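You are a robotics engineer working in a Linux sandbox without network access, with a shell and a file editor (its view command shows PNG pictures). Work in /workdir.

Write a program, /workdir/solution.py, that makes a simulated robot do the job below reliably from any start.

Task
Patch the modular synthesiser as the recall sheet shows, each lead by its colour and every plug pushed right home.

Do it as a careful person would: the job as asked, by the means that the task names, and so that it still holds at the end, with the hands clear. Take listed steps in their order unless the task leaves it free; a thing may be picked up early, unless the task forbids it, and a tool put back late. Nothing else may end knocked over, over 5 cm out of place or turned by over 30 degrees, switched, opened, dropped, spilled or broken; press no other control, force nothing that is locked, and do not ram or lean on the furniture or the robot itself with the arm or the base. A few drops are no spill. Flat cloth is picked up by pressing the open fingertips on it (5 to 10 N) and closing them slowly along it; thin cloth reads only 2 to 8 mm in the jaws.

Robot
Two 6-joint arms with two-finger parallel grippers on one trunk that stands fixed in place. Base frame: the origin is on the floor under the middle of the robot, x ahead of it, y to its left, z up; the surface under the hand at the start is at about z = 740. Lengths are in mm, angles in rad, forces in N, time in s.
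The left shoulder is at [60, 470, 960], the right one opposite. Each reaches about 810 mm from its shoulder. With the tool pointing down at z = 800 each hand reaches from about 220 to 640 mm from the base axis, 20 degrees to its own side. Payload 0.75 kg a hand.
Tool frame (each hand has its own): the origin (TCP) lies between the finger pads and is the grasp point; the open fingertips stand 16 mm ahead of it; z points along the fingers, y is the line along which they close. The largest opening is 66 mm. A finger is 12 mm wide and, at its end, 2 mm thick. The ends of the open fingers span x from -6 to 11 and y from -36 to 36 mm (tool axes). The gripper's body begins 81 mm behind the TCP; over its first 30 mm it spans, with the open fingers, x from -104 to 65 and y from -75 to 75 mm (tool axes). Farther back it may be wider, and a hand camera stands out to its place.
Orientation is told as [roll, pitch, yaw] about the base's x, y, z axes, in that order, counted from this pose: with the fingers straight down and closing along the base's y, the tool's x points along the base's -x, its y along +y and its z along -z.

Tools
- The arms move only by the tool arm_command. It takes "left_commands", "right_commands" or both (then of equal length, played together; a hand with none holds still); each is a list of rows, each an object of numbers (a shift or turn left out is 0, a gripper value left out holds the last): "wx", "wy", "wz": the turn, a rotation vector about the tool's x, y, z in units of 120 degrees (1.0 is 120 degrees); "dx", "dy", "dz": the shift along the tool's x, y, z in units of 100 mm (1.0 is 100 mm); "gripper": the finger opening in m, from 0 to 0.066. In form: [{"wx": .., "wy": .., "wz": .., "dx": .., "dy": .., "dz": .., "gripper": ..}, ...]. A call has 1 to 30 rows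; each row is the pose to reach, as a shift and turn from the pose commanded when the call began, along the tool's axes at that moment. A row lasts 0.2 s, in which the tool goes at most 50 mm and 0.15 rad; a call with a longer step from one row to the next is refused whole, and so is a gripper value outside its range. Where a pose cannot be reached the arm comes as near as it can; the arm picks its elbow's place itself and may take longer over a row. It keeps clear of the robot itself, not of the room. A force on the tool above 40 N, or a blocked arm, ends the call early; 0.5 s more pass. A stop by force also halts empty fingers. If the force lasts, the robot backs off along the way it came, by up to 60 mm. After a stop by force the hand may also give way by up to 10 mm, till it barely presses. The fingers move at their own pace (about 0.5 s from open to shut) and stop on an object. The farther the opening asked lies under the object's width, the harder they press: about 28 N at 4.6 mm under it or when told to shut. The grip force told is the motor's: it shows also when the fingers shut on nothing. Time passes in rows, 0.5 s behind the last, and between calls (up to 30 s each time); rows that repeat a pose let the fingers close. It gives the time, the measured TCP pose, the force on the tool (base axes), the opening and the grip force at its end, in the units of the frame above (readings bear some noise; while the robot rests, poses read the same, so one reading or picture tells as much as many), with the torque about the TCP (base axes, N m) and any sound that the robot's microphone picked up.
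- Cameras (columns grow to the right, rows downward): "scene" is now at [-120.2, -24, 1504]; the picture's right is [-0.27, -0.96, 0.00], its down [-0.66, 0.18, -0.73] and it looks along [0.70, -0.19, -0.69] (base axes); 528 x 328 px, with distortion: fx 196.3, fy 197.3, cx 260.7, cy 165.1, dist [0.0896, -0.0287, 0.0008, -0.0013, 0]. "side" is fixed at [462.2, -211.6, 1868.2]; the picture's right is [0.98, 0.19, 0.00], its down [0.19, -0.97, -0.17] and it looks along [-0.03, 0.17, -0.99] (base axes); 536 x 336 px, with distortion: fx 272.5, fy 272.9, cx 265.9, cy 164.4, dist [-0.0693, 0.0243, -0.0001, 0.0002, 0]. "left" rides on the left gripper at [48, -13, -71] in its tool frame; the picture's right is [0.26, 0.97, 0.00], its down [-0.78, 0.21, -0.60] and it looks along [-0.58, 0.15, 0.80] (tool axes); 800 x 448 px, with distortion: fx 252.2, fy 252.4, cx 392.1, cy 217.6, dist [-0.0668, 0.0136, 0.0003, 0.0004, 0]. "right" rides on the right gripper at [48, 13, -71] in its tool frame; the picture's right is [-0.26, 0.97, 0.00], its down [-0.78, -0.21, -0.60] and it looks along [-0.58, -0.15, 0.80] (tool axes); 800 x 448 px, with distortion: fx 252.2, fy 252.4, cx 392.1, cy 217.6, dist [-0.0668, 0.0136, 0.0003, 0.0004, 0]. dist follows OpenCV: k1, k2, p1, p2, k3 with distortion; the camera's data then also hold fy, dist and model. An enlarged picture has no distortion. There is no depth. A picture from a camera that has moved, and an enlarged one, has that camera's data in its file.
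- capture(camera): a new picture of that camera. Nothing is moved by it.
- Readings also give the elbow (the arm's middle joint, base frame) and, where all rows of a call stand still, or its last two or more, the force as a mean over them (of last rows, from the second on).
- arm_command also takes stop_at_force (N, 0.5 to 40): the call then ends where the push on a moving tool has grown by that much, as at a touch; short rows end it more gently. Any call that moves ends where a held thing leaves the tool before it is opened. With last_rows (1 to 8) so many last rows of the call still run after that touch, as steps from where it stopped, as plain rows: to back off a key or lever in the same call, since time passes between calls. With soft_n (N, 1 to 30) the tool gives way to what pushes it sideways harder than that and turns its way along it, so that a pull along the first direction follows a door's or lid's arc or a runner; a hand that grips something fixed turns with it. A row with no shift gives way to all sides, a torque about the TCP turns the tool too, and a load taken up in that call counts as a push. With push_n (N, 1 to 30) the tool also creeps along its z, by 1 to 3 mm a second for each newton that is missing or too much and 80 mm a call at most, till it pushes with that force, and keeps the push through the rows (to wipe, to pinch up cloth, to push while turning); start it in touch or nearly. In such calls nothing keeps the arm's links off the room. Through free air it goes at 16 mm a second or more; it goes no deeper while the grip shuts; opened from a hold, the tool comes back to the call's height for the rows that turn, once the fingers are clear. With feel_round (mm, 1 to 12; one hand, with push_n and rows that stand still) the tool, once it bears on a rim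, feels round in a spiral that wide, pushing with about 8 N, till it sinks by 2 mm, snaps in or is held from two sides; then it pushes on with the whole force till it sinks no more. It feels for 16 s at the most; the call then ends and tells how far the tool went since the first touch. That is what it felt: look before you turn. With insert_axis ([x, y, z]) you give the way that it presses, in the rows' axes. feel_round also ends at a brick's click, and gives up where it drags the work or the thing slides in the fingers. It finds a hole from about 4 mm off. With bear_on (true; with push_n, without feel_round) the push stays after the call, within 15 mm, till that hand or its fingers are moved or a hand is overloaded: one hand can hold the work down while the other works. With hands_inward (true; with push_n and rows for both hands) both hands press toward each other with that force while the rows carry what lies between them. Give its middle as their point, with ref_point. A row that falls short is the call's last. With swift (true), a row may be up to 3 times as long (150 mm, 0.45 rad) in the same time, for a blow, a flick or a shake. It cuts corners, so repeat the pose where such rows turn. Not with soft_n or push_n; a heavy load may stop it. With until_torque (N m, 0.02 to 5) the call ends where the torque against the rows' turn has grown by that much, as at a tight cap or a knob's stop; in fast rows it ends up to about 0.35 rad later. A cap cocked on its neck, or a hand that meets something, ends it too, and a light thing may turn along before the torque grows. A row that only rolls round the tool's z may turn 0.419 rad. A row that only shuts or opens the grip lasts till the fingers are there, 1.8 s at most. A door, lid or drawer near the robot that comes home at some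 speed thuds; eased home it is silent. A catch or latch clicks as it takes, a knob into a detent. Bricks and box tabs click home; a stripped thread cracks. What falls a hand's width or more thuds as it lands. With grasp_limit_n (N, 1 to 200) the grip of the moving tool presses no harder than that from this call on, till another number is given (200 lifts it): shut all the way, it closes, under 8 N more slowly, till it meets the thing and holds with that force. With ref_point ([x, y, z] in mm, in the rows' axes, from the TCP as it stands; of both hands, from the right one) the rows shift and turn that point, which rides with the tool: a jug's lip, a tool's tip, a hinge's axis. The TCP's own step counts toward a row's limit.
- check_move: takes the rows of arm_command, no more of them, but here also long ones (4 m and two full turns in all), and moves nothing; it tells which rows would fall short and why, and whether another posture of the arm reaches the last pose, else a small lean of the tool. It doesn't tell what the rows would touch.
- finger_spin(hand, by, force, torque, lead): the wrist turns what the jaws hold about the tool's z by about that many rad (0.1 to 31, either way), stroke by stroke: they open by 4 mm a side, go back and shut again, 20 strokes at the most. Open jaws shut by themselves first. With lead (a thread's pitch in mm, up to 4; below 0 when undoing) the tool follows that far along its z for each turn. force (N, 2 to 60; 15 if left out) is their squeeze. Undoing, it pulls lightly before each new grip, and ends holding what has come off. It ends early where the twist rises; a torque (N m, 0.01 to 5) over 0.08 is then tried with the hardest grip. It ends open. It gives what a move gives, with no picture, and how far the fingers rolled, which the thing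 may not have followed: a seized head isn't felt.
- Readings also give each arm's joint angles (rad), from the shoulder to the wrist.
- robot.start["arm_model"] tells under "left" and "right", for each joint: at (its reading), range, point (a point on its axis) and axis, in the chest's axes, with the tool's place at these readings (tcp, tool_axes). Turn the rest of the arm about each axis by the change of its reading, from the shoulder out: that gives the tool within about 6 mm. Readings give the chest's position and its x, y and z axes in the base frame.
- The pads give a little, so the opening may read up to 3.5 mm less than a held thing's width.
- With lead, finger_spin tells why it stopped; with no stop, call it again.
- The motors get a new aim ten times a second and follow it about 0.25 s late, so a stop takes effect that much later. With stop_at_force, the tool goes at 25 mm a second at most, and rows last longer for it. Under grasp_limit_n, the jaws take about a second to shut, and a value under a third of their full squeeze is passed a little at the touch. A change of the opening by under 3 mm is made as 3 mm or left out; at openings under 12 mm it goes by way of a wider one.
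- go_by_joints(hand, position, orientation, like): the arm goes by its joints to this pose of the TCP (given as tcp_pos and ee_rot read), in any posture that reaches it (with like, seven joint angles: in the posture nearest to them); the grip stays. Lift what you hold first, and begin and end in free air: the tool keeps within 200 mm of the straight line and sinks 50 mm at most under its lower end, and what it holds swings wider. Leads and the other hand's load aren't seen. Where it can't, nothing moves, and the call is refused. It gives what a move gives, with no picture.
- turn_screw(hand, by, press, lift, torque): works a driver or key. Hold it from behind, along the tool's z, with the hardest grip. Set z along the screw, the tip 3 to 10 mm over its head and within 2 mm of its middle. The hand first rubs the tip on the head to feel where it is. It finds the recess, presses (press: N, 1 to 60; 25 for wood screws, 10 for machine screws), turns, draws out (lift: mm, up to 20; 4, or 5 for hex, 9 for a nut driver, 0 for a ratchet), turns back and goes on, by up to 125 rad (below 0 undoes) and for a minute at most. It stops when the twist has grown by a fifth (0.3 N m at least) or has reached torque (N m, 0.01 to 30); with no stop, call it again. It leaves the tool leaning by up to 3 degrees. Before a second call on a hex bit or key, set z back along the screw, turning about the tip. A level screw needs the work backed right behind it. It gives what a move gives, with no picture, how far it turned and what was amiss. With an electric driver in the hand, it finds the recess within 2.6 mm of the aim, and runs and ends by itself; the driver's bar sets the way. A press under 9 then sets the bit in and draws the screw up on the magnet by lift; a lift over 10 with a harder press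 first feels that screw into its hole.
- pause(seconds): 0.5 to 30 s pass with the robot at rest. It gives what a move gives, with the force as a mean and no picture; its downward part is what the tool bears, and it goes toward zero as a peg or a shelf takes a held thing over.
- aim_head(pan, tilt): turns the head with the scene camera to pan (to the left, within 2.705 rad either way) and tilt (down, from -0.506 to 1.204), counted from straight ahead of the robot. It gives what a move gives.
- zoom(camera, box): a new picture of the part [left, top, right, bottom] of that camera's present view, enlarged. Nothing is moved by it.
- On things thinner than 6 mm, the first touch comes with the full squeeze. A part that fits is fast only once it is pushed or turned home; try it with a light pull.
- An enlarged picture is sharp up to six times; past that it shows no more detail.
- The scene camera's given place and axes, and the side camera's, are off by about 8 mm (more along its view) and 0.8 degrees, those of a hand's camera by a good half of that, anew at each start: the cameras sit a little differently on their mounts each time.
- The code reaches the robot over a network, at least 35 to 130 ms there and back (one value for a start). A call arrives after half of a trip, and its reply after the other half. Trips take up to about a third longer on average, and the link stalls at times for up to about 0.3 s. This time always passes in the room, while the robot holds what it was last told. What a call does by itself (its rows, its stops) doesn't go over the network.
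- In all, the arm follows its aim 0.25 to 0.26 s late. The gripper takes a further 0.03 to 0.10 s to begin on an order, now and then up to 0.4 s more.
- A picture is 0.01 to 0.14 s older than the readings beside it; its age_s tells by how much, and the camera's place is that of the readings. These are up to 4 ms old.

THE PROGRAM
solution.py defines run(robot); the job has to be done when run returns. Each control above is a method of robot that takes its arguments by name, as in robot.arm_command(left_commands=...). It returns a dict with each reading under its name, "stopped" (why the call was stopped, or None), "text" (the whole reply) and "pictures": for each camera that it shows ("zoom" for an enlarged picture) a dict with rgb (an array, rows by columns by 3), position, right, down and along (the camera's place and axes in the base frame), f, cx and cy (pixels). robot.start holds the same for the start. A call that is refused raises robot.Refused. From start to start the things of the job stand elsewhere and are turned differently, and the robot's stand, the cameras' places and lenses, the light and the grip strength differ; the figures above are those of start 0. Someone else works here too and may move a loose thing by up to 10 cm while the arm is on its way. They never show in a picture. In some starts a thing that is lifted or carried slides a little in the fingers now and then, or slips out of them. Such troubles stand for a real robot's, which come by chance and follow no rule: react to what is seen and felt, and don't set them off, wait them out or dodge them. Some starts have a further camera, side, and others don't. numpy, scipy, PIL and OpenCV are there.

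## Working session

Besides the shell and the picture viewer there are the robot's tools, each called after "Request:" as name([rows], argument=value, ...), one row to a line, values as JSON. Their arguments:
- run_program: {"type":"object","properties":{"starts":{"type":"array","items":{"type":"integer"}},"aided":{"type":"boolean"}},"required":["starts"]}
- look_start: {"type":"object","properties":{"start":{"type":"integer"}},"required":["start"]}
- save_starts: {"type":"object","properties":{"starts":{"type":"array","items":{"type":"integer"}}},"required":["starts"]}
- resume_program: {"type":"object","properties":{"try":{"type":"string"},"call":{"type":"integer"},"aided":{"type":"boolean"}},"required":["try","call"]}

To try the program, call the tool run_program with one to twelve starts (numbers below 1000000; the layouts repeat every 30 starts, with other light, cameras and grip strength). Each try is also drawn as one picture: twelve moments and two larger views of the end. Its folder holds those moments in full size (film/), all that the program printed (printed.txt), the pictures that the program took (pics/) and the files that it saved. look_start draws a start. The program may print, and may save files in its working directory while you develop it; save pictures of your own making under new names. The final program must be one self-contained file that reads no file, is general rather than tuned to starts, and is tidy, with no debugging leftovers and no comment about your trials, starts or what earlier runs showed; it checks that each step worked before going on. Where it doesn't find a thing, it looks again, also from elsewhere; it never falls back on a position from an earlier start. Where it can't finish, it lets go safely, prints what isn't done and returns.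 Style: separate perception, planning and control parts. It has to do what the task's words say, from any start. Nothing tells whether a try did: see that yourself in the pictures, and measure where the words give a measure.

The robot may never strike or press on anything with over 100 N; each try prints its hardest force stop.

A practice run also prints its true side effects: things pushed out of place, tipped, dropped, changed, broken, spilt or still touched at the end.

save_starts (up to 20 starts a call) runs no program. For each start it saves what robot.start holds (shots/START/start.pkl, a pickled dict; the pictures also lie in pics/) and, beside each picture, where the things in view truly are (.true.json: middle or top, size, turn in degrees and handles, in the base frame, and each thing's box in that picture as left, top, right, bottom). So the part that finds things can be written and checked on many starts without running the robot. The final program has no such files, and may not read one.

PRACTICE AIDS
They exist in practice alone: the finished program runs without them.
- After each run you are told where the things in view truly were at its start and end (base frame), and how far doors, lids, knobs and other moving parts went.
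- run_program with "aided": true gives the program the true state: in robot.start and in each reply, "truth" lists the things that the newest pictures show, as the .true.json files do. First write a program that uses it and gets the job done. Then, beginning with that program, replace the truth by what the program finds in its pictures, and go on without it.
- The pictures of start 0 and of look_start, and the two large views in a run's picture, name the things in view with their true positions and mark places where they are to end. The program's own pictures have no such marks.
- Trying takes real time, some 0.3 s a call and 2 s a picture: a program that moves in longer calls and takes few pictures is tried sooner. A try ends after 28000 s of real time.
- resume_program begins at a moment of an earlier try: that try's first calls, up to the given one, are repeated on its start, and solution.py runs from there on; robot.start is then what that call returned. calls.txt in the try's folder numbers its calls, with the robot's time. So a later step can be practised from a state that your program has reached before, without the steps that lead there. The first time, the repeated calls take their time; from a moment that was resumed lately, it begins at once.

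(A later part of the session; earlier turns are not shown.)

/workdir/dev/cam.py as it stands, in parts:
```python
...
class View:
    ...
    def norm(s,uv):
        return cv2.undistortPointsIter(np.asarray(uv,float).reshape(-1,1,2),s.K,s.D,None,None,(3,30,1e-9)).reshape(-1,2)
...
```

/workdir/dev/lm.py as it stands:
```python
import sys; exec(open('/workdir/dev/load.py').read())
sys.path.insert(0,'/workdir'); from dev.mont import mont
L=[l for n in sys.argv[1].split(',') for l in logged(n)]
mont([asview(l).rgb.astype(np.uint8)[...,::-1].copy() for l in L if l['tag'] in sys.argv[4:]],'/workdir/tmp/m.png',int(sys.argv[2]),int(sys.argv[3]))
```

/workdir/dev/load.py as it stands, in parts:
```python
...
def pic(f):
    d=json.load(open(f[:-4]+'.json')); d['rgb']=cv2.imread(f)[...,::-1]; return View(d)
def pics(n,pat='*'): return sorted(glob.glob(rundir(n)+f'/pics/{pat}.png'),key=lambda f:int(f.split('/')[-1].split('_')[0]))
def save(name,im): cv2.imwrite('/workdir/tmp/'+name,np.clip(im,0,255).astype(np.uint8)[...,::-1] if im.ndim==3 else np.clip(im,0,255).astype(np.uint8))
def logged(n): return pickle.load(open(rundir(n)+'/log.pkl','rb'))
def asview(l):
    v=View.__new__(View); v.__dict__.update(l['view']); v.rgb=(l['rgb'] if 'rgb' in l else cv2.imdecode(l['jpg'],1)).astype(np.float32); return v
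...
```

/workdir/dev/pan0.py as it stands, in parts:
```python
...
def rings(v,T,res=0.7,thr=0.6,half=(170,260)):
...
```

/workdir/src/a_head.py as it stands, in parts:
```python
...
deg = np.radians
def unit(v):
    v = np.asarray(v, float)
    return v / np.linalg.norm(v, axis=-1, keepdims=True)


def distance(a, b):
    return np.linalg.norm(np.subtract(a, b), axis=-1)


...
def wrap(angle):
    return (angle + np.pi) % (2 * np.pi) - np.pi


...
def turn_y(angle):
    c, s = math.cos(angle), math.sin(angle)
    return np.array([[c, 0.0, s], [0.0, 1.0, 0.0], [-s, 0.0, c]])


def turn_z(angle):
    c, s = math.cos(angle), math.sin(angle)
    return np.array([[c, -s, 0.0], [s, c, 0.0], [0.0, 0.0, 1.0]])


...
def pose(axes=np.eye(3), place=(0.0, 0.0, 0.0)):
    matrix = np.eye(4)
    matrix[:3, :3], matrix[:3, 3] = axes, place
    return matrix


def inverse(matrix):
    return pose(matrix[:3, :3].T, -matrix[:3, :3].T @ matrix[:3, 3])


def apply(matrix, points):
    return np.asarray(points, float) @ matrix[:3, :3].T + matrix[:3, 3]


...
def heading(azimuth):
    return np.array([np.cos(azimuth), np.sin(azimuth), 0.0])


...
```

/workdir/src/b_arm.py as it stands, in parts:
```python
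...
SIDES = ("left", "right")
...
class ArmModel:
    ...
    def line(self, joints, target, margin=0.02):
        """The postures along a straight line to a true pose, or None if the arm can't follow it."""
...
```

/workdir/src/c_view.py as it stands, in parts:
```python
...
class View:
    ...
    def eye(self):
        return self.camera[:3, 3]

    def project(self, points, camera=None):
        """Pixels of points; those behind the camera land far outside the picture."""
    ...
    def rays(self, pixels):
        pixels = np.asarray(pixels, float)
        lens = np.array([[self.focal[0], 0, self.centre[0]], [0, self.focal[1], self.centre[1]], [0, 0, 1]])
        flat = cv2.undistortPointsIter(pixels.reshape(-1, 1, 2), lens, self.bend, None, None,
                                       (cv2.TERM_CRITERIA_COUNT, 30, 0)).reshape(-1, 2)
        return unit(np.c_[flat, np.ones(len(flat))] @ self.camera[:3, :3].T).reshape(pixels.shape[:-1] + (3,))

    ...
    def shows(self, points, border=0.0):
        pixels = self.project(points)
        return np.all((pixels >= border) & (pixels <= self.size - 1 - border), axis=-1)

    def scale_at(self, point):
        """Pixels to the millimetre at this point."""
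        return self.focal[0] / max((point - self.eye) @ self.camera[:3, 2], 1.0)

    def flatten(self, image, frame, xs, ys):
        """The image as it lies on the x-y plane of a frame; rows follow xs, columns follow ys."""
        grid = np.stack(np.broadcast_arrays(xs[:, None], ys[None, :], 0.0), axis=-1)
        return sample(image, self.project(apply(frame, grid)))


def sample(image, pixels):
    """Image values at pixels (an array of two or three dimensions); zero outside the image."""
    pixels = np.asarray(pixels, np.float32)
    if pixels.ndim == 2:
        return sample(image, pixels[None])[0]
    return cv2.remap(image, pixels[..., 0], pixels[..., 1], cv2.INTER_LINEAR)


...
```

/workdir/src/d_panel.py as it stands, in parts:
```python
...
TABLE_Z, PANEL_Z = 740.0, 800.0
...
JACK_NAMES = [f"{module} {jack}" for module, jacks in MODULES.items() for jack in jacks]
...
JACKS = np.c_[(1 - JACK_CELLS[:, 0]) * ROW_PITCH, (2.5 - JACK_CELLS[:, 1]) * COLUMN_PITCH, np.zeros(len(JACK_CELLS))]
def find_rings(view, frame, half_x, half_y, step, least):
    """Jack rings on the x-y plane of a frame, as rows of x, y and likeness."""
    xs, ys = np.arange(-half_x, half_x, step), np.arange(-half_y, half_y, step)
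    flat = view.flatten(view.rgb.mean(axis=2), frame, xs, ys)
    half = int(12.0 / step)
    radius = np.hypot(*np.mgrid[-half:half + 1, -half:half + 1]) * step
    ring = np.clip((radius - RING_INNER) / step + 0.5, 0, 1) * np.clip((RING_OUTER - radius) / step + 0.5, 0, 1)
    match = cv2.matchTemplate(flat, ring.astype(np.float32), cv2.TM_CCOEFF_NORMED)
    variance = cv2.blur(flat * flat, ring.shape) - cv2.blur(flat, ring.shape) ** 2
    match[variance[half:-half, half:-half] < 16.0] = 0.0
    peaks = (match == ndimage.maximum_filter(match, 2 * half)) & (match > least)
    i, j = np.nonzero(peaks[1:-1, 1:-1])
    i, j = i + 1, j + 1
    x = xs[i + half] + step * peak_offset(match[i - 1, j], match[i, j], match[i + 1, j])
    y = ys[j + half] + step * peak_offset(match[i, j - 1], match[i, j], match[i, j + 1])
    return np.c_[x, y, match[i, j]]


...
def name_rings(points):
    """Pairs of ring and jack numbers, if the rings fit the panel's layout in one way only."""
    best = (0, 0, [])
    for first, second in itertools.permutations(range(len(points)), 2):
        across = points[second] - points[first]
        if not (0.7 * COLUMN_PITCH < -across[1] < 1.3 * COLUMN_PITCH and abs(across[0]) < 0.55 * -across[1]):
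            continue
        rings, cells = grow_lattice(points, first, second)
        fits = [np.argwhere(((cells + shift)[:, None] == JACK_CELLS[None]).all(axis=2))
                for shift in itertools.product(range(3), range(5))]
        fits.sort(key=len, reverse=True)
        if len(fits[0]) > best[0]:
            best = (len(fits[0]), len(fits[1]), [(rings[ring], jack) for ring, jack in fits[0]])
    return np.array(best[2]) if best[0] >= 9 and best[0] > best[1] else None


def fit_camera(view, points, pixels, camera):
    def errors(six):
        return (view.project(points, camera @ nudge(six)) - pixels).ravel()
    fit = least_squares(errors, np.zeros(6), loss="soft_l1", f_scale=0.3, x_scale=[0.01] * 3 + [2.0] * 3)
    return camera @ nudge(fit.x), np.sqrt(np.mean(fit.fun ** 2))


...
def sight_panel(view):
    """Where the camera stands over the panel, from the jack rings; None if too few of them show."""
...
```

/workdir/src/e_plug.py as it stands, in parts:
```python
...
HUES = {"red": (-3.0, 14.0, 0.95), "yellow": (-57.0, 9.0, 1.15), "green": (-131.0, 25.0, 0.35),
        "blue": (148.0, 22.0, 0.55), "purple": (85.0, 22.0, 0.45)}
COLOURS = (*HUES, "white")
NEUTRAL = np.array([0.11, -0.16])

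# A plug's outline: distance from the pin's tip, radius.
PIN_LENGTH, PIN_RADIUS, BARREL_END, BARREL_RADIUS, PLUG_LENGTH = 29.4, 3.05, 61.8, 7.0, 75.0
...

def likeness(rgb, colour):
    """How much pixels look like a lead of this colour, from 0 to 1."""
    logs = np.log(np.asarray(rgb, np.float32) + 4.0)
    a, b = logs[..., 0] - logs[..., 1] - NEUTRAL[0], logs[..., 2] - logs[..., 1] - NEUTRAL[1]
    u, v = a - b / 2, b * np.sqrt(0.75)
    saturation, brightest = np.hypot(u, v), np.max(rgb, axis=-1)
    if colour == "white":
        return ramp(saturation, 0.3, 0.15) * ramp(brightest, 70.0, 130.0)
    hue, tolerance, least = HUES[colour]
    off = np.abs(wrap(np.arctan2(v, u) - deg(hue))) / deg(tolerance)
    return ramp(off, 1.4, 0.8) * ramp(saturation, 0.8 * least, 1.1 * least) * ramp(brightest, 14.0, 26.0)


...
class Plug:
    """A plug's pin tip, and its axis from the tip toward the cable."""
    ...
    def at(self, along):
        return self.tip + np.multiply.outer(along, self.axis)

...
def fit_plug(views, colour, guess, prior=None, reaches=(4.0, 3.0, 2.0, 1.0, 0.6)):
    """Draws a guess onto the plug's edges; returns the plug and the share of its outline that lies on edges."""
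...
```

```bash
cd /workdir; python3 - <<'E'
p='src/d_panel.py'; s=open(p).read()
s=s.replace('''    match[variance[half:-half, half:-half] < 16.0] = 0.0
''','''    hole, rim, ground = (cv2.filter2D(flat, -1, (part / part.sum()).astype(np.float32))
                         for part in (radius < 2.3, np.abs(radius - 6.3) < 1.5, np.abs(radius - 11.5) < 1.0))
    match[((variance < 16.0) | (rim - hole < 0.3 * (rim - ground)))[half:-half, half:-half]] = 0.0
''')
s=s.replace('''        if len(fits[0]) > best[0]:
            best = (len(fits[0]), len(fits[1]), [(rings[ring], jack) for ring, jack in fits[0]])
    return np.array(best[2]) if best[0] >= 9 and best[0] > best[1] else None''','''        if len(fits[0]) > best[0]:
            best = (len(fits[0]), len(fits[1]), [(rings[ring], jack) for ring, jack in fits[0]])
    return np.array(best[2]) if best[0] >= 9 and best[0] > best[1] else None''')
open(p,'w').write(s)
E
cat > tmp/q.py <<'E'
exec(open('/workdir/dev/load.py').read())
for st in (30,31,32,33,34,35,36,37,38,40):
    P=logged(f'18.{st}')[0]['P']; out=[]
    for f in pics(f'18.{st}')[4:]:
        if 'zoom' in f: continue
        v=pic(f); s=sight_panel(v)
        out.append('--' if s is None else '%d/%d'%(len(s.jacks),distance((v.camera@inverse(s.camera_on_panel))[:2,3],P[:2,3])))
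    print(st,' '.join(out))
E
python3 tmp/q.py
```

```text
30 15/20 14/14 15/6 15/16 12/13 12/11 11/17 15/16 14/15 15/13 14/36 9/21 13/14
31 15/5 15/4 14/7 15/3 13/7 13/4 14/10 15/2 14/15 14/24 15/26 15/18 15/1
32 -- 10/21 10/20 -- 14/7 15/26 13/20 12/11 10/17 -- 15/11 13/6 -- 12/4 13/3 15/12 13/12 15/8 11/7
33 10/10 12/9 12/9 12/13 10/8 13/12 11/5 11/8 13/9 11/10 13/12 12/4 12/3 10/6 12/4 12/1 14/2 10/5 11/4
34 13/24 15/18 12/25 13/24 13/20 11/30 12/11 13/20 15/1 15/3 12/5 14/9 15/9 14/8
35 11/13 11/13 10/11 12/8 12/14 15/11 12/9 10/13 -- 12/10 15/33 8/32 14/19 -- 12/27 -- -- 9/15 12/20 13/24
36 15/15 14/11 15/11 15/19 15/19 14/17 14/20 14/13 15/3 15/9 15/9 15/8 13/2 15/7
37 15/27 14/24 12/14 12/5 13/8 11/16 13/14 12/18 15/17 13/20 14/10 13/10 15/10 12/20
38 14/2 13/6 14/2 12/21 14/26 11/13 14/3 13/6 14/18 15/21 15/29 14/29 12/21 15/18
40 14/15 15/16 14/13 15/17 15/11 8/9 13/8 14/13 14/10 15/22 15/19 13/18 13/22
```

```bash
cd /workdir; python3 dev/lm.py 18.30,18.31,18.32,18.34,18.36,18.40 4 400 sheet
```

```text
(no output)
```

View /workdir/tmp/m.png

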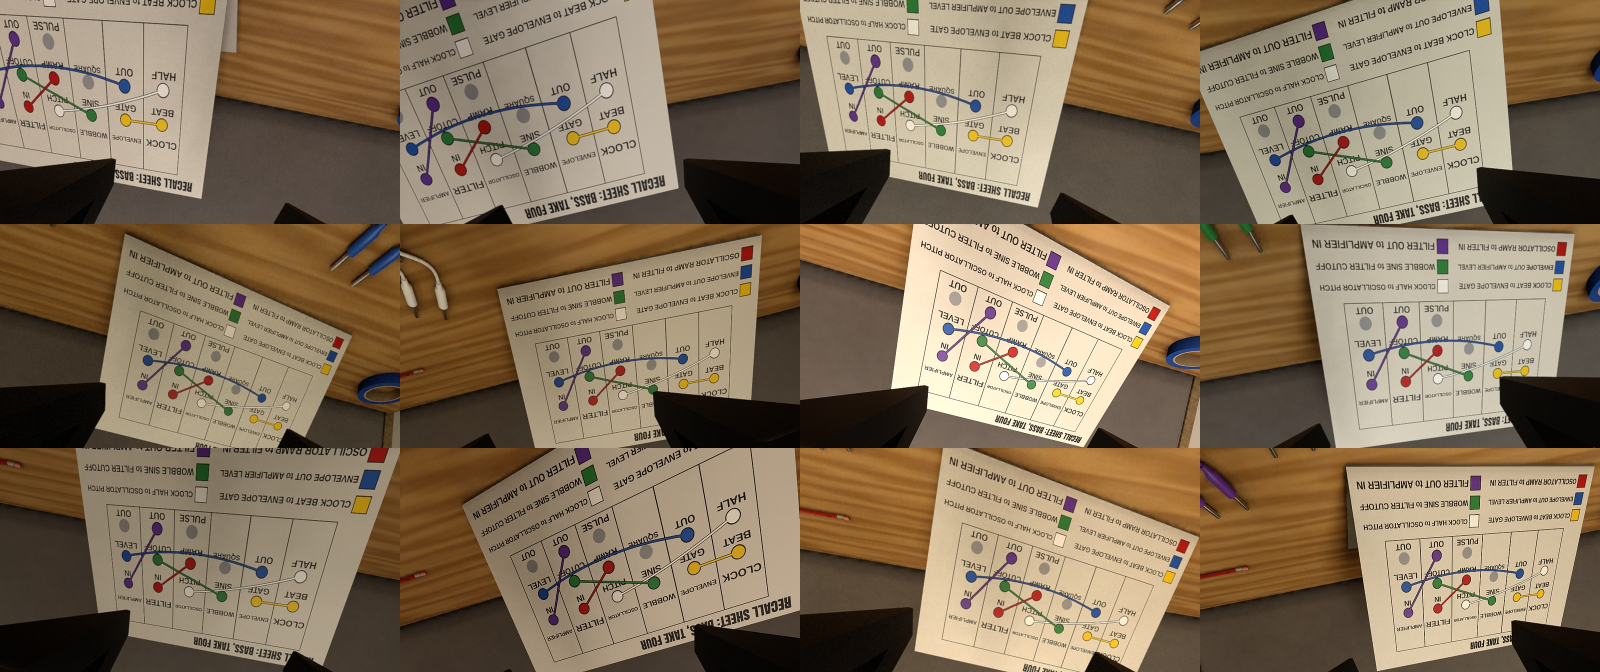

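```bash
cd /workdir; cat > src/f_sheet.py <<'E'
# --------------------------------------------------------------------------------------------------
# Perception: the recall sheet
# --------------------------------------------------------------------------------------------------
# The sheet's frame lies like the panel's, between the middle dots: x up the sheet, y to the left, z out of it.

SHEET_SCALE = 1.0
SHEET_LEAN = deg(55)


def expected_sheet(panel):
    return panel @ pose(turn_y(-SHEET_LEAN), [330.0, 0.0, 75.0])


def find_dots(view, frame):
    """Round patches on the paper, as points on the x-y plane of a frame."""
    xs, ys = np.arange(-240.0, 240.0), np.arange(-420.0, 420.0)
    logs = np.log(view.flatten(view.rgb, frame, xs, ys) + 4.0).astype(np.float32)
    paper = cv2.morphologyEx(cv2.GaussianBlur(logs, (0, 0), 1.5), cv2.MORPH_CLOSE, np.ones((41, 41), np.uint8))
    inked = ((paper - logs).max(axis=2) > 0.28).astype(np.uint8)
    inked = cv2.morphologyEx(inked, cv2.MORPH_OPEN, cv2.getStructuringElement(cv2.MORPH_ELLIPSE, (11, 11)))
    _, _, boxes, middles = cv2.connectedComponentsWithStats(inked)
    sides = boxes[:, 2:4]
    round_ones = (sides.max(axis=1) < 34) & (sides.max(axis=1) < 1.6 * sides.min(axis=1))
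    return middles[round_ones, ::-1] + [xs[0], ys[0]]


E
cat > tmp/q.py <<'E'
exec(open('/workdir/dev/load.py').read())
ims=[]
for st in (30,31,32,33,34,35,36,37,38,40):
    L=logged(f'18.{st}'); P=L[0]['P']; F=expected_sheet(P); got=[]
    for l in L:
        if l['tag']!='sheet': continue
        v=asview(l); d=find_dots(v,F); pairs=name_rings(d)
        if st in (32,40):
            im=v.flatten(v.rgb,F,np.arange(-240.,240),np.arange(-420.,420)).astype(np.uint8).copy()
            for p in d: cv2.circle(im,(int(p[1]+420),int(p[0]+240)),13,(255,0,255),1)
            ims.append(im[::-1,::-1])
        print(st,len(d),None if pairs is None else len(pairs),end=' | ')
        if pairs is not None: got.append((v,{j:v.project(apply(F,np.r_[d[i],0])) for i,j in pairs}))
    if len(got)==2:
        pts={}
        for j in set(got[0][1])&set(got[1][1]):
            A=np.zeros((3,3)); b=np.zeros(3)
            for v,px in got:
                r=v.rays(px[j]); M=np.eye(3)-np.outer(r,r); A+=M; b+=M@v.eye
            pts[j]=np.linalg.solve(A,b)
        js=list(pts); X=apply(inverse(P),[pts[j] for j in js]); C=np.linalg.lstsq(np.c_[JACKS[js,:2],np.ones(len(js))],X,rcond=None)[0]
        print('scale',np.linalg.norm(C[:2],axis=1),'lean',np.degrees(np.arcsin(unit(C[0])[2])).round(),'yaw',np.degrees(np.arctan2(-C[1,0],C[1,1])).round(),C[2],'base',distance(got[0][0].eye,got[1][0].eye).round(),end='')
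    print()
save('m.png',np.vstack([np.hstack(ims[:2]),np.hstack(ims[2:])]))
E
python3 tmp/q.py
```

```text
30 17 None | 30 18 12 | 
31 18 13 | 31 18 13 | scale [1. 1.] lean 60.0 yaw 3.0 [306.43 -70.49  82.03] base 149.0
32 22 13 | 32 25 12 | scale [0.98 0.8 ] lean 22.0 yaw -16.0 [304.8   55.99 136.41] base 6.0
33 22 13 | 33 20 13 | scale [1. 1.] lean 60.0 yaw -8.0 [ 327.67 -123.13   82.81] base 208.0
34 25 13 | 34 24 13 | scale [1. 1.] lean 61.0 yaw -18.0 [361.1   72.89  81.62] base 101.0
35 16 13 | 35 16 13 | scale [0.99 0.99] lean 60.0 yaw 8.0 [310.73 115.38  82.57] base 207.0
36 18 13 | 36 17 13 | scale [1.   1.01] lean 60.0 yaw 12.0 [309.5   32.75  80.89] base 105.0
37 22 13 | 37 21 13 | scale [1. 1.] lean 60.0 yaw 11.0 [338.08  81.54  82.21] base 103.0
38 19 13 | 38 20 13 | scale [1. 1.] lean 60.0 yaw 1.0 [325.34 -97.38  82.82] base 103.0
40 20 13 | 40 26 13 | scale [0.99 0.99] lean 60.0 yaw -6.0 [358.42 103.93  83.6 ] base 155.0
```

View /workdir/tmp/m.png

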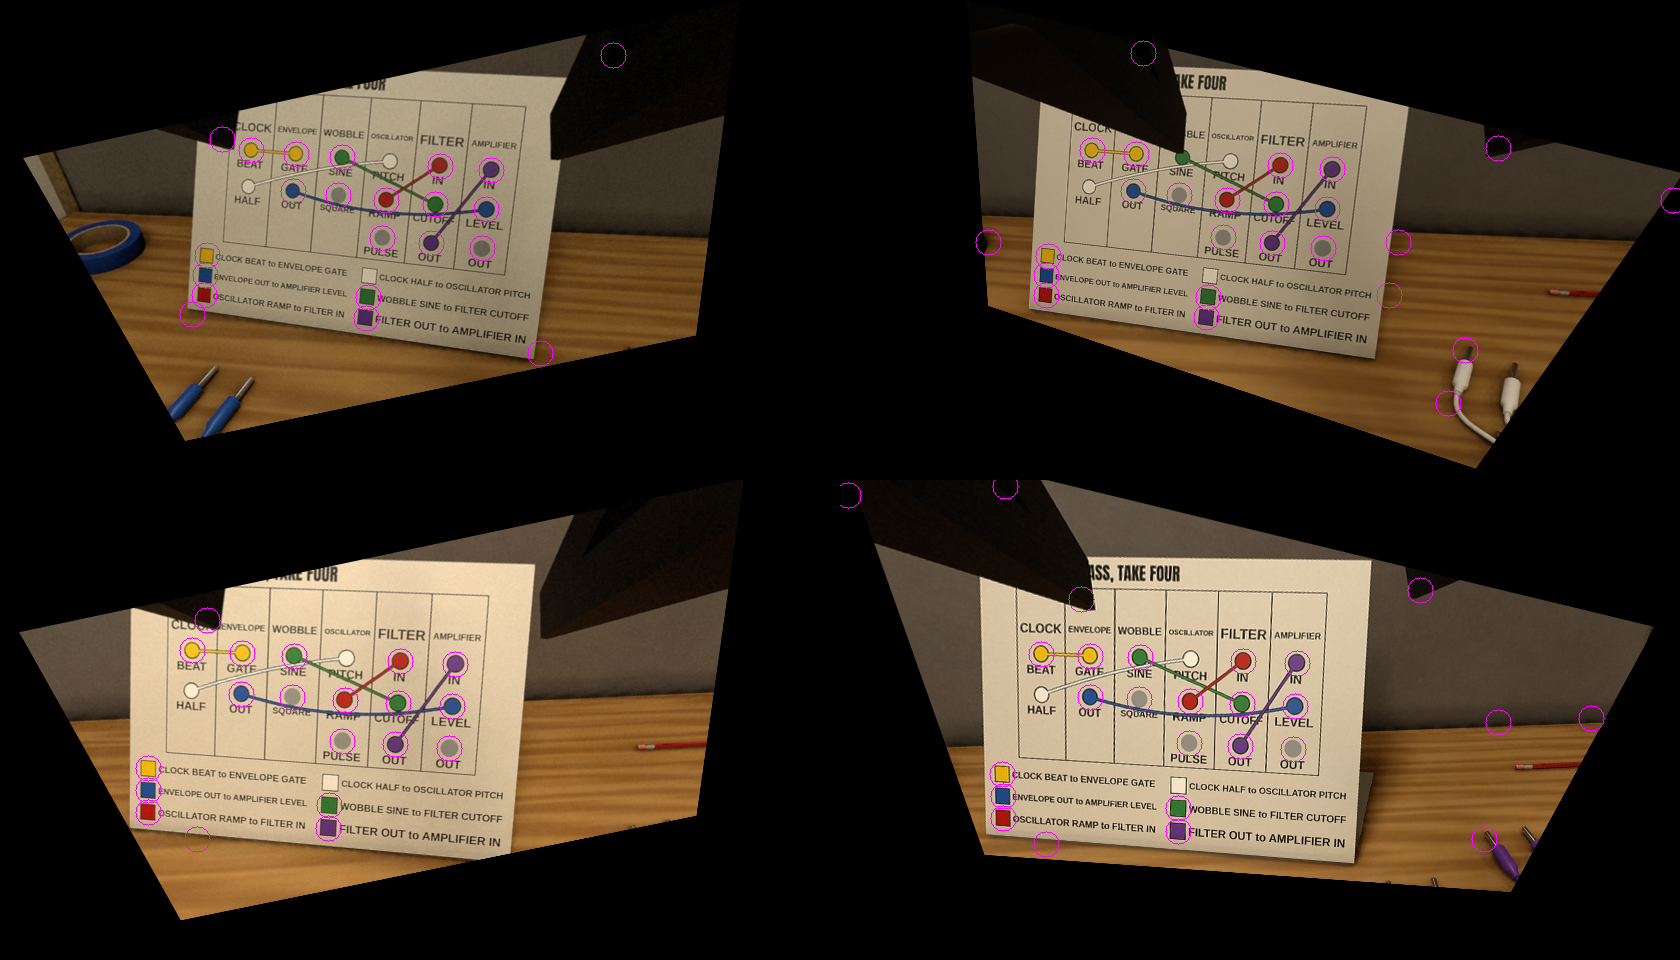

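```bash
cd /workdir; cat > src/f_sheet.py <<'E'
# --------------------------------------------------------------------------------------------------
# Perception: the recall sheet
# --------------------------------------------------------------------------------------------------
# The sheet draws the panel at full size, and its frame lies like the panel's: x up the sheet, y to the left.

SHEET_LEAN, SHEET_HALF_SIZE = deg(60), (165.0, 215.0)


def expected_sheet(panel):
    return panel @ pose(turn_y(-SHEET_LEAN), [330.0, 0.0, 82.0])


def find_dots(view, frame):
    """Round patches of ink, as points on the x-y plane of a frame."""
    xs, ys = np.arange(-240.0, 240.0), np.arange(-420.0, 420.0)
    logs = np.log(view.flatten(view.rgb, frame, xs, ys) + 4.0).astype(np.float32)
    paper = cv2.morphologyEx(cv2.GaussianBlur(logs, (0, 0), 1.5), cv2.MORPH_CLOSE, np.ones((41, 41), np.uint8))
    inked = ((paper - logs).max(axis=2) > 0.25).astype(np.uint8)
    inked = cv2.morphologyEx(inked, cv2.MORPH_OPEN, cv2.getStructuringElement(cv2.MORPH_ELLIPSE, (11, 11)))
    _, _, boxes, middles = cv2.connectedComponentsWithStats(inked)
    sides = boxes[:, 2:4]
    round_ones = (sides.max(axis=1) < 34) & (sides.max(axis=1) < 1.6 * sides.min(axis=1))
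    return middles[round_ones, ::-1] + [xs[0], ys[0]]


def dot_colour(view, sheet, jack):
    """The colour of a jack's dot against the paper round it; None for the grey of an unused jack."""
    spot = sheet @ pose(place=JACKS[jack])
    ink, paper = (view.flatten(view.rgb, spot, steps, steps).reshape(-1, 3)
                  for steps in (np.arange(-3.5, 4.0, 1.0), np.arange(-22.0, 23.0, 2.0)))
    ink = (np.median(ink, axis=0) + 4.0) / (np.percentile(paper, 75, axis=0) + 4.0)
    hue, saturation = hue_and_saturation(np.log(ink))
    if saturation < 0.28:
        return "white" if ink.mean() > 0.87 else None
    return min(HUES, key=lambda colour: abs(wrap(hue - deg(HUES[colour][0]))))


def read_sheet(view, panel):
    """The sheet's frame and each lead's two jacks, or None if the picture leaves any doubt."""
    sheet = expected_sheet(panel)
    dots = find_dots(view, sheet)
    pairs = name_rings(dots)
    if pairs is None:
        return None
    pixels = view.project(apply(sheet, np.c_[dots[pairs[:, 0]], np.zeros(len(pairs))]))
    camera, error = fit_camera(view, JACKS[pairs[:, 1]], pixels, inverse(sheet) @ view.camera)
    sheet = view.camera @ inverse(camera)
    if error > 1.5 * view.scale_at(sheet[:3, 3]) or not view.shows(apply(sheet, JACKS), 6.0).all():
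        return None
    patch = {}
    for jack in range(len(JACKS)):
        colour = dot_colour(view, sheet, jack)
        if colour != "white" and jack not in pairs[:, 1]:
            return None
        patch.setdefault(colour, []).append(jack)
    patch.pop(None, None)
    return (sheet, patch) if all(len(jacks) == 2 for jacks in patch.values()) else None


E
python3 - <<'E'
p='/workdir/src/e_plug.py'; s=open(p).read()
a=s.index('def likeness'); b=s.index('    if colour == "white":')
s=s[:a]+'''def hue_and_saturation(logs):
    """Hue and saturation from the logarithms of red, green and blue; both are free of brightness."""
    red, blue = logs[..., 0] - logs[..., 1], logs[..., 2] - logs[..., 1]
    u, v = red - blue / 2, blue * np.sqrt(0.75)
    return np.arctan2(v, u), np.hypot(u, v)


def likeness(rgb, colour):
    """How much pixels look like a lead of this colour, from 0 to 1."""
    angle, saturation = hue_and_saturation(np.log(np.asarray(rgb, np.float32) + 4.0))
    brightest = np.max(rgb, axis=-1)
'''+s[b:]
s=s.replace("wrap(np.arctan2(v, u) - deg(hue))","wrap(angle - deg(hue))").replace("NEUTRAL = np.array([0.11, -0.16])\n","")
open(p,'w').write(s)
E
cat > tmp/q.py <<'E'
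exec(open('/workdir/dev/load.py').read())
ref=None; S={}
for st in (30,31,32,33,34,35,36,37,38,40):
    L=logged(f'18.{st}'); P=L[0]['P']; W={}
    for side in SIDES:
        cs=[]
        for f in pics(f'18.{st}',f'*{side}')[1:8]:
            v=pic(f); s=sight_panel(v)
            if s is None: continue
            a=np.linspace(0,6.28,12); ring=6.3*np.c_[np.cos(a),np.sin(a),0*a]
            cs.append(sample(v.rgb,v.project((JACKS[s.jacks][:,None]+ring).reshape(-1,3),s.camera_on_panel)))
        c=np.vstack(cs); W[side]=np.median(np.log(c+4)-np.log(c[:,1:2]+4),axis=0); W[side+'g']=np.median(c[:,1])
    for l in L:
        if l['tag']!='sheet': continue
        v=asview(l); r=read_sheet(v,P)
        if r is None: print(st,'none'); continue
        ref=ref or r[1]; pap=np.percentile(v.flatten(v.rgb,r[0],np.arange(-60,60.,2),np.arange(-160,160.,2)).reshape(-1,3),70,axis=0)
        print(st,l['side'][0],r[1]==ref,(inverse(P)@r[0])[:3,3].round(),np.degrees(np.arcsin(r[0][2,0])).round(),'ring',W[l['side']][[0,2]],W[l['side']+'g'].round(),'paper',(np.log(pap+4)-np.log(pap[1]+4))[[0,2]],pap[1].round())
        for j in range(15):
            spot=r[0]@pose(place=JACKS[j]); ink,paper=(v.flatten(v.rgb,spot,s_,s_).reshape(-1,3) for s_ in (np.arange(-3.5,4.,1.),np.arange(-22.,23.,2.)))
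            ink=(np.median(ink,axis=0)+4)/(np.percentile(paper,75,axis=0)+4); h,s_=hue_and_saturation(np.log(ink)); S.setdefault(dot_colour(v,r[0],j),[]).append((np.degrees(h),s_,ink.mean()))
print({k:[JACK_NAMES[j] for j in v] for k,v in ref.items()})
for k,v in S.items(): print(k,np.min(v,0),np.max(v,0))
pickle.dump(0,open('tmp/x.pkl','wb'))
E
python3 tmp/q.py
```

```text
30 none
30 none
31 l True [307. -71.  82.] 60.0 ring [ 0.03 -0.06] 152.0 paper [ 0.07 -0.15] 192.0
31 r True [306. -70.  82.] 60.0 ring [-0.   -0.04] 151.0 paper [ 0.04 -0.13] 179.0
32 l True [411.  62.  80.] 60.0 ring [ 0.04 -0.1 ] 139.0 paper [ 0.08 -0.19] 157.0
32 none
33 l True [ 329. -124.   82.] 60.0 ring [ 0.09 -0.1 ] 157.0 paper [ 0.13 -0.19] 199.0
33 r True [ 329. -123.   82.] 60.0 ring [ 0.1  -0.08] 165.0 paper [ 0.13 -0.16] 193.0
34 l True [360.  73.  82.] 60.0 ring [ 0.06 -0.06] 174.0 paper [ 0.06 -0.14] 239.0
34 r True [361.  73.  82.] 60.0 ring [-0.   -0.02] 173.0 paper [ 0.04 -0.1 ] 198.0
35 l True [313. 116.  81.] 60.0 ring [ 0.07 -0.1 ] 135.0 paper [ 0.1  -0.17] 189.0
35 r True [312. 116.  82.] 60.0 ring [ 0.07 -0.12] 151.0 paper [ 0.11 -0.2 ] 181.0
36 l True [308.  33.  81.] 60.0 ring [ 0.05 -0.08] 115.0 paper [ 0.09 -0.16] 140.0
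36 r True [308.  33.  82.] 60.0 ring [ 0.07 -0.08] 128.0 paper [ 0.11 -0.17] 154.0
37 l True [338.  82.  82.] 60.0 ring [ 0.06 -0.04] 125.0 paper [ 0.1  -0.12] 180.0
37 r True [338.  82.  82.] 60.0 ring [ 0.04 -0.  ] 151.0 paper [ 0.07 -0.08] 176.0
38 l True [326. -98.  82.] 60.0 ring [ 0.03 -0.04] 146.0 paper [ 0.07 -0.12] 179.0
38 r True [326. -97.  82.] 60.0 ring [ 0.05 -0.03] 152.0 paper [ 0.09 -0.12] 165.0
40 l True [361. 105.  81.] 59.0 ring [ 0.07 -0.11] 160.0 paper [ 0.11 -0.2 ] 201.0
40 r True [362. 105.  83.] 60.0 ring [ 0.05 -0.09] 172.0 paper [ 0.09 -0.18] 198.0
{'yellow': ['CLOCK BEAT', 'ENVELOPE GATE'], 'white': ['CLOCK HALF', 'OSCILLATOR PITCH'], 'blue': ['ENVELOPE OUT', 'AMPLIFIER LEVEL'], 'green': ['WOBBLE SINE', 'FILTER CUTOFF'], 'red': ['OSCILLATOR RAMP', 'FILTER IN'], 'purple': ['FILTER OUT', 'AMPLIFIER IN']}
yellow [-57.49   1.09   0.71] [-53.51   2.12   0.78]
white [131.81   0.05   1.07] [154.23   0.16   1.17]
blue [143.74   0.86   0.43] [151.46   1.52   0.56]
green [-138.27    0.53    0.35] [-131.82    0.95    0.48]
None [104.75   0.07   0.68] [136.67   0.1    0.75]
red [-4.31  1.09  0.37] [0.15 1.78 0.5 ]
purple [85.67  0.6   0.46] [90.68  1.01  0.59]
```

```bash
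cd /workdir; cat >> src/e_plug.py <<'E'
def plug_pattern():
    """Spots round a plug's barrel (along, across) and how their colour speaks for or against it."""
    parts = [(np.arange(33, 60, 3.7), (-4.5, -1.5, 1.5, 4.5), 1.0), (np.arange(64, 84, 3), (0,), 0.3),
             (np.arange(32, 62, 5), (-10.5, 10.5), -0.8), (np.arange(68, 82, 4), (-7.5, 7.5), -0.3),
             ((18, 21.5, 25), (-5.5, 5.5), -0.4), ((10, 15, 20, 25), (0,), -0.2)]
    spots = [(along - 45.0, across, weight / len(alongs) / len(acrosses))
             for alongs, acrosses, weight in parts for along in alongs for across in acrosses]
    return np.array(spots)[:, :2], np.array(spots)[:, 2]


def sketch_plugs(view, colour, frame, half_x, half_y, sizes=(1.0,)):
    """Rough plugs that lie along the x-y plane of a frame, the likeliest first, each with its merit."""
    xs, ys = np.arange(-half_x, half_x), np.arange(-half_y, half_y)
    flat = view.flatten(likeness(view.rgb, colour).astype(np.float32), frame, xs, ys)
    thick = cv2.blur(flat, (7, 7)) - 0.7 * cv2.blur(flat, (41, 41))
    places = np.argwhere(thick[::2, ::2] > 0.3) * 2
    places = places[np.argsort(-thick[tuple(places.T)])[:4000]]
    if not len(places):
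        return []
    flat, (spots, weights) = cv2.GaussianBlur(flat, (0, 0), 1.0), plug_pattern()
    kinds = list(itertools.product(deg(np.arange(0, 360, 7.5)), sizes))
    merits = np.array([sample(flat, (places[:, None] + size * spots @ turn_z(-angle)[:2, :2])[..., ::-1]) @ weights
                       for angle, size in kinds])
    found, best = [], merits.max(axis=0)
    while best.max() > 0.5 and len(found) < 4:
        number = np.argmax(best)
        angle, size = kinds[np.argmax(merits[:, number])]
        barrel = view.eye + (apply(frame, [*(places[number] + [xs[0], ys[0]]), 0.0]) - view.eye) / size
        axis = frame[:3, :3] @ heading(angle)
        found.append((Plug(barrel - 45.0 * axis, axis), best[number]))
        offsets = (places - places[number]) @ turn_z(angle)[:2, :2]
        best[(np.abs(offsets) < size * np.array([35.0, 11.0])).all(axis=1)] = 0.0
    return found


def near_guess(guess, shift, tilt):
    """A prior that holds a plug's barrel within about so many mm, and its axis within so many rad, of a guess."""
    return lambda plug: np.r_[(plug.at(45.0) - guess.at(45.0)) / shift, (plug.axis - guess.axis) / tilt]


def lying_plugs(view, colour, middle, half):
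    """The plugs of a colour that lie on the desk within so many mm of a place, each with its quality."""
    level, plugs = TABLE_Z + BARREL_RADIUS, []
    for guess, merit in sketch_plugs(view, colour, pose(place=[*middle[:2], level]), *half):
        plug, share = fit_plug([view], colour, guess, near_guess(guess, np.array([5.0, 5.0, 0.7]), np.array([0.2, 0.2, 0.03])))
        plugs.append((plug, share, merit))
    return plugs


E
cat > tmp/q.py <<'E'
exec(open('/workdir/dev/load.py').read())
def tint(st,side):
    cs=[]
    for f in pics(st,f'*{side}')[1:5]:
        v=pic(f); s=sight_panel(v)
        if s is None: continue
        a=np.linspace(0,6.28,12); ring=6.3*np.c_[np.cos(a),np.sin(a),0*a]
        cs.append(sample(v.rgb,v.project((JACKS[s.jacks][:,None]+ring).reshape(-1,3),s.camera_on_panel)))
    c=np.vstack(cs); return np.median((c+4)/(c[:,1:2]+4),axis=0).astype(np.float32)
def truth(i):
    out={}
    for c in ('side','scene','left','right'):
        try: T=json.load(open(f'/workdir/shots/{i%30}/pics/000_{c}.true.json'))['things']
        except FileNotFoundError: continue
        for t in T:
            if t['name'].endswith('plug'): out[tuple(t['centre'])]=t
    return list(out.values())
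if __name__=='__main__':
  C={}; t0=time.time(); D=[]
  for st in (30,31,32,33,34,35,36,37,38,40):
    L=logged(f'18.{st}'); W={s:tint(f'18.{st}',s) for s in SIDES}; T=truth(st); hit={}; line=[]
    for l in L:
        if l['tag']!='desk': continue
        v=asview(l); v.rgb/=W[l['side']]; D.append((st,v))
        for col in COLOURS:
            for p,share,merit in lying_plugs(v,col,np.array([480,330*(1 if l['side']=='left' else -1)]),(280,330)):
                c=p.at(37.5); ts=[t for t in T if t['name'].startswith(col) and distance(t['centre'],c)<15]
                good=bool(ts) or (col=='purple' and c[1]<-150 and c[0]<720 and share>.6)
                if good:
                    px=sample(v.rgb,v.project(p.at(np.arange(33,60.,2)))); h,s_=hue_and_saturation(np.log(px+4)); 
                    C.setdefault(col,[]).append((share,merit,np.degrees(np.median(h)),np.median(s_),np.median(px.max(1)),*(c-ts[0]['centre'] if ts else [0,0,0])[:2]))
                    hit.setdefault(col,set()).add(tuple(ts[0]['centre']) if ts else int(c[1]/30))
                else: line.append('%s%s %.2f %.2f'%(col[:3],c[:2].round(),share,merit))
    print(st,{k[:3]:len(v) for k,v in hit.items()},'FALSE',line[:6])
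  for k,v in C.items(): print(k,len(v),'\n ',np.min(v,0),'\n ',np.median(v,0),'\n ',np.max(v,0))
  print(time.time()-t0); pickle.dump([(st,v.rgb.astype(np.float16),{a:b for a,b in v.__dict__.items() if a!='rgb'}) for st,v in D],open('tmp/desk.pkl','wb'))
E
cp tmp/q.py dev/desk.py; python3 dev/desk.py
```

```text
30 {'red': 2, 'yel': 2, 'blu': 2, 'gre': 2, 'pur': 2, 'whi': 2} FALSE ['red[279. 359.] 0.22 0.56', 'red[284. 410.] 0.12 0.52', 'yel[549. 206.] 0.30 0.88', 'yel[423. 177.] 0.32 0.85', 'yel[412. 218.] 0.21 0.84', 'blu[347. 208.] 0.14 0.63']
31 {'red': 2, 'yel': 2, 'blu': 2, 'gre': 2, 'pur': 2, 'whi': 2} FALSE ['red[555. 226.] 0.35 0.58', 'red[586.  36.] 0.29 0.55', 'red[417. 301.] 0.22 0.53', 'yel[300. 211.] 0.22 0.78', 'yel[291. 277.] 0.25 0.73', 'blu[330. 117.] 0.25 0.65']
32 {'red': 2, 'yel': 2, 'blu': 2, 'gre': 2, 'pur': 2, 'whi': 2} FALSE ['red[657. 230.] 0.33 0.83', 'yel[752. 200.] 0.30 0.88', 'yel[304. 265.] 0.32 0.76', 'blu[685. 223.] 0.35 0.87', 'blu[306. 194.] 0.25 0.61', 'whi[736. 225.] 0.52 1.12']
33 {'red': 2, 'yel': 2, 'blu': 2, 'gre': 2, 'pur': 2, 'whi': 2} FALSE ['red[625.  16.] 0.27 0.87', 'yel[457. 225.] 0.29 0.85', 'yel[364. 264.] 0.17 0.77', 'blu[655.   1.] 0.30 0.76', 'blu[309. 212.] 0.25 0.62', 'whi[657.  16.] 0.30 1.07']
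34 {'red': 2, 'yel': 2, 'blu': 2, 'gre': 2, 'pur': 2, 'whi': 2} FALSE ['red[501. 323.] 0.27 0.56', 'red[508. 366.] 0.27 0.52', 'yel[332. 222.] 0.16 0.74', 'yel[346. 257.] 0.21 0.71', 'blu[327. 121.] 0.19 0.68', 'blu[389. 169.] 0.14 0.61']
35 {'blu': 1, 'gre': 2, 'pur': 2, 'whi': 2} FALSE ['red[455. 325.] 0.68 1.18', 'red[456. 370.] 0.63 1.12', 'red[416. 371.] 0.29 0.53', 'red[415. 327.] 0.32 0.52', 'yel[440. 266.] 0.89 1.19', 'yel[443. 221.] 0.87 1.17']
36 {'red': 2, 'yel': 2, 'blu': 2, 'gre': 2, 'pur': 2, 'whi': 2} FALSE ['red[512. 397.] 0.49 0.60', 'red[516. 351.] 0.30 0.59', 'yel[298. 263.] 0.32 0.76', 'yel[307. 293.] 0.28 0.73', 'blu[319. 147.] 0.25 0.62', 'blu[341. 201.] 0.15 0.59']
37 {'red': 2, 'yel': 2, 'blu': 2, 'gre': 2, 'pur': 2, 'whi': 2} FALSE ['red[614. 223.] 0.37 0.74', 'red[263. 337.] 0.19 0.60', 'yel[690. 211.] 0.30 0.88', 'yel[314. 261.] 0.26 0.73', 'blu[652. 217.] 0.41 0.82', 'blu[317. 179.] 0.22 0.59']
38 {'red': 2, 'yel': 2, 'blu': 2, 'gre': 2, 'pur': 2, 'whi': 2} FALSE ['red[656.  39.] 0.29 0.96', 'red[221. 534.] 0.29 0.56', 'yel[400. 213.] 0.30 0.83', 'yel[410. 167.] 0.24 0.83', 'blu[350. 145.] 0.26 0.69', 'blu[320. 176.] 0.22 0.66']
40 {'red': 2, 'yel': 2, 'blu': 2, 'gre': 2, 'pur': 2, 'whi': 2} FALSE ['red[733. 264.] 0.28 0.77', 'yel[279. 318.] 0.32 0.70', 'yel[262. 363.] 0.22 0.68', 'blu[374. 185.] 0.27 0.65', 'blu[540. 171.] 0.21 0.62', 'blu[521. 209.] 0.17 0.58']
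red 26 
  [  0.63   0.91  -6.86   0.74 119.62 -11.4   -4.24] 
  [  0.79   1.15  -4.54   1.22 165.71  -1.27   0.04] 
  [  0.89   1.21  -1.78   1.83 233.73  10.31   5.4 ]
yellow 28 
  [  0.6    0.99 -59.63   1.02 170.07  -9.4   -7.6 ] 
  [  0.86   1.16 -53.83   1.58 208.88  -0.91   1.22] 
  [  0.97   1.23 -51.43   1.99 239.03   8.27   5.06]
blue 23 
  [  0.67   0.95 142.48   0.66 106.97 -10.64  -4.81] 
  [  0.84   1.24 147.99   1.01 144.8    0.35   1.44] 
  [  1.     1.28 149.82   1.14 173.74   6.04   9.81]
green 29 
  [   0.38    0.54 -128.6     0.47   88.35   -4.62   -7.29] 
  [   0.84    1.2  -124.2     0.72  108.69    1.23   -0.72] 
  [   0.95    1.25 -120.46    0.84  127.05    9.66    9.85]
purple 31 
  [  0.67   0.86  79.66   0.38 101.45   0.     0.  ] 
  [  0.8    1.21  84.21   0.53 136.5    0.     0.  ] 
  [  0.95   1.26  88.33   0.85 157.6    0.     0.  ]
white 34 
  [   0.78    1.16 -106.23    0.04  177.51   -6.02   -5.99] 
  [  0.87   1.2  -41.65   0.05 218.04  -1.01   1.65] 
  [  1.     1.24 -36.82   0.08 253.06   6.22  10.72]
81.98355388641357
```

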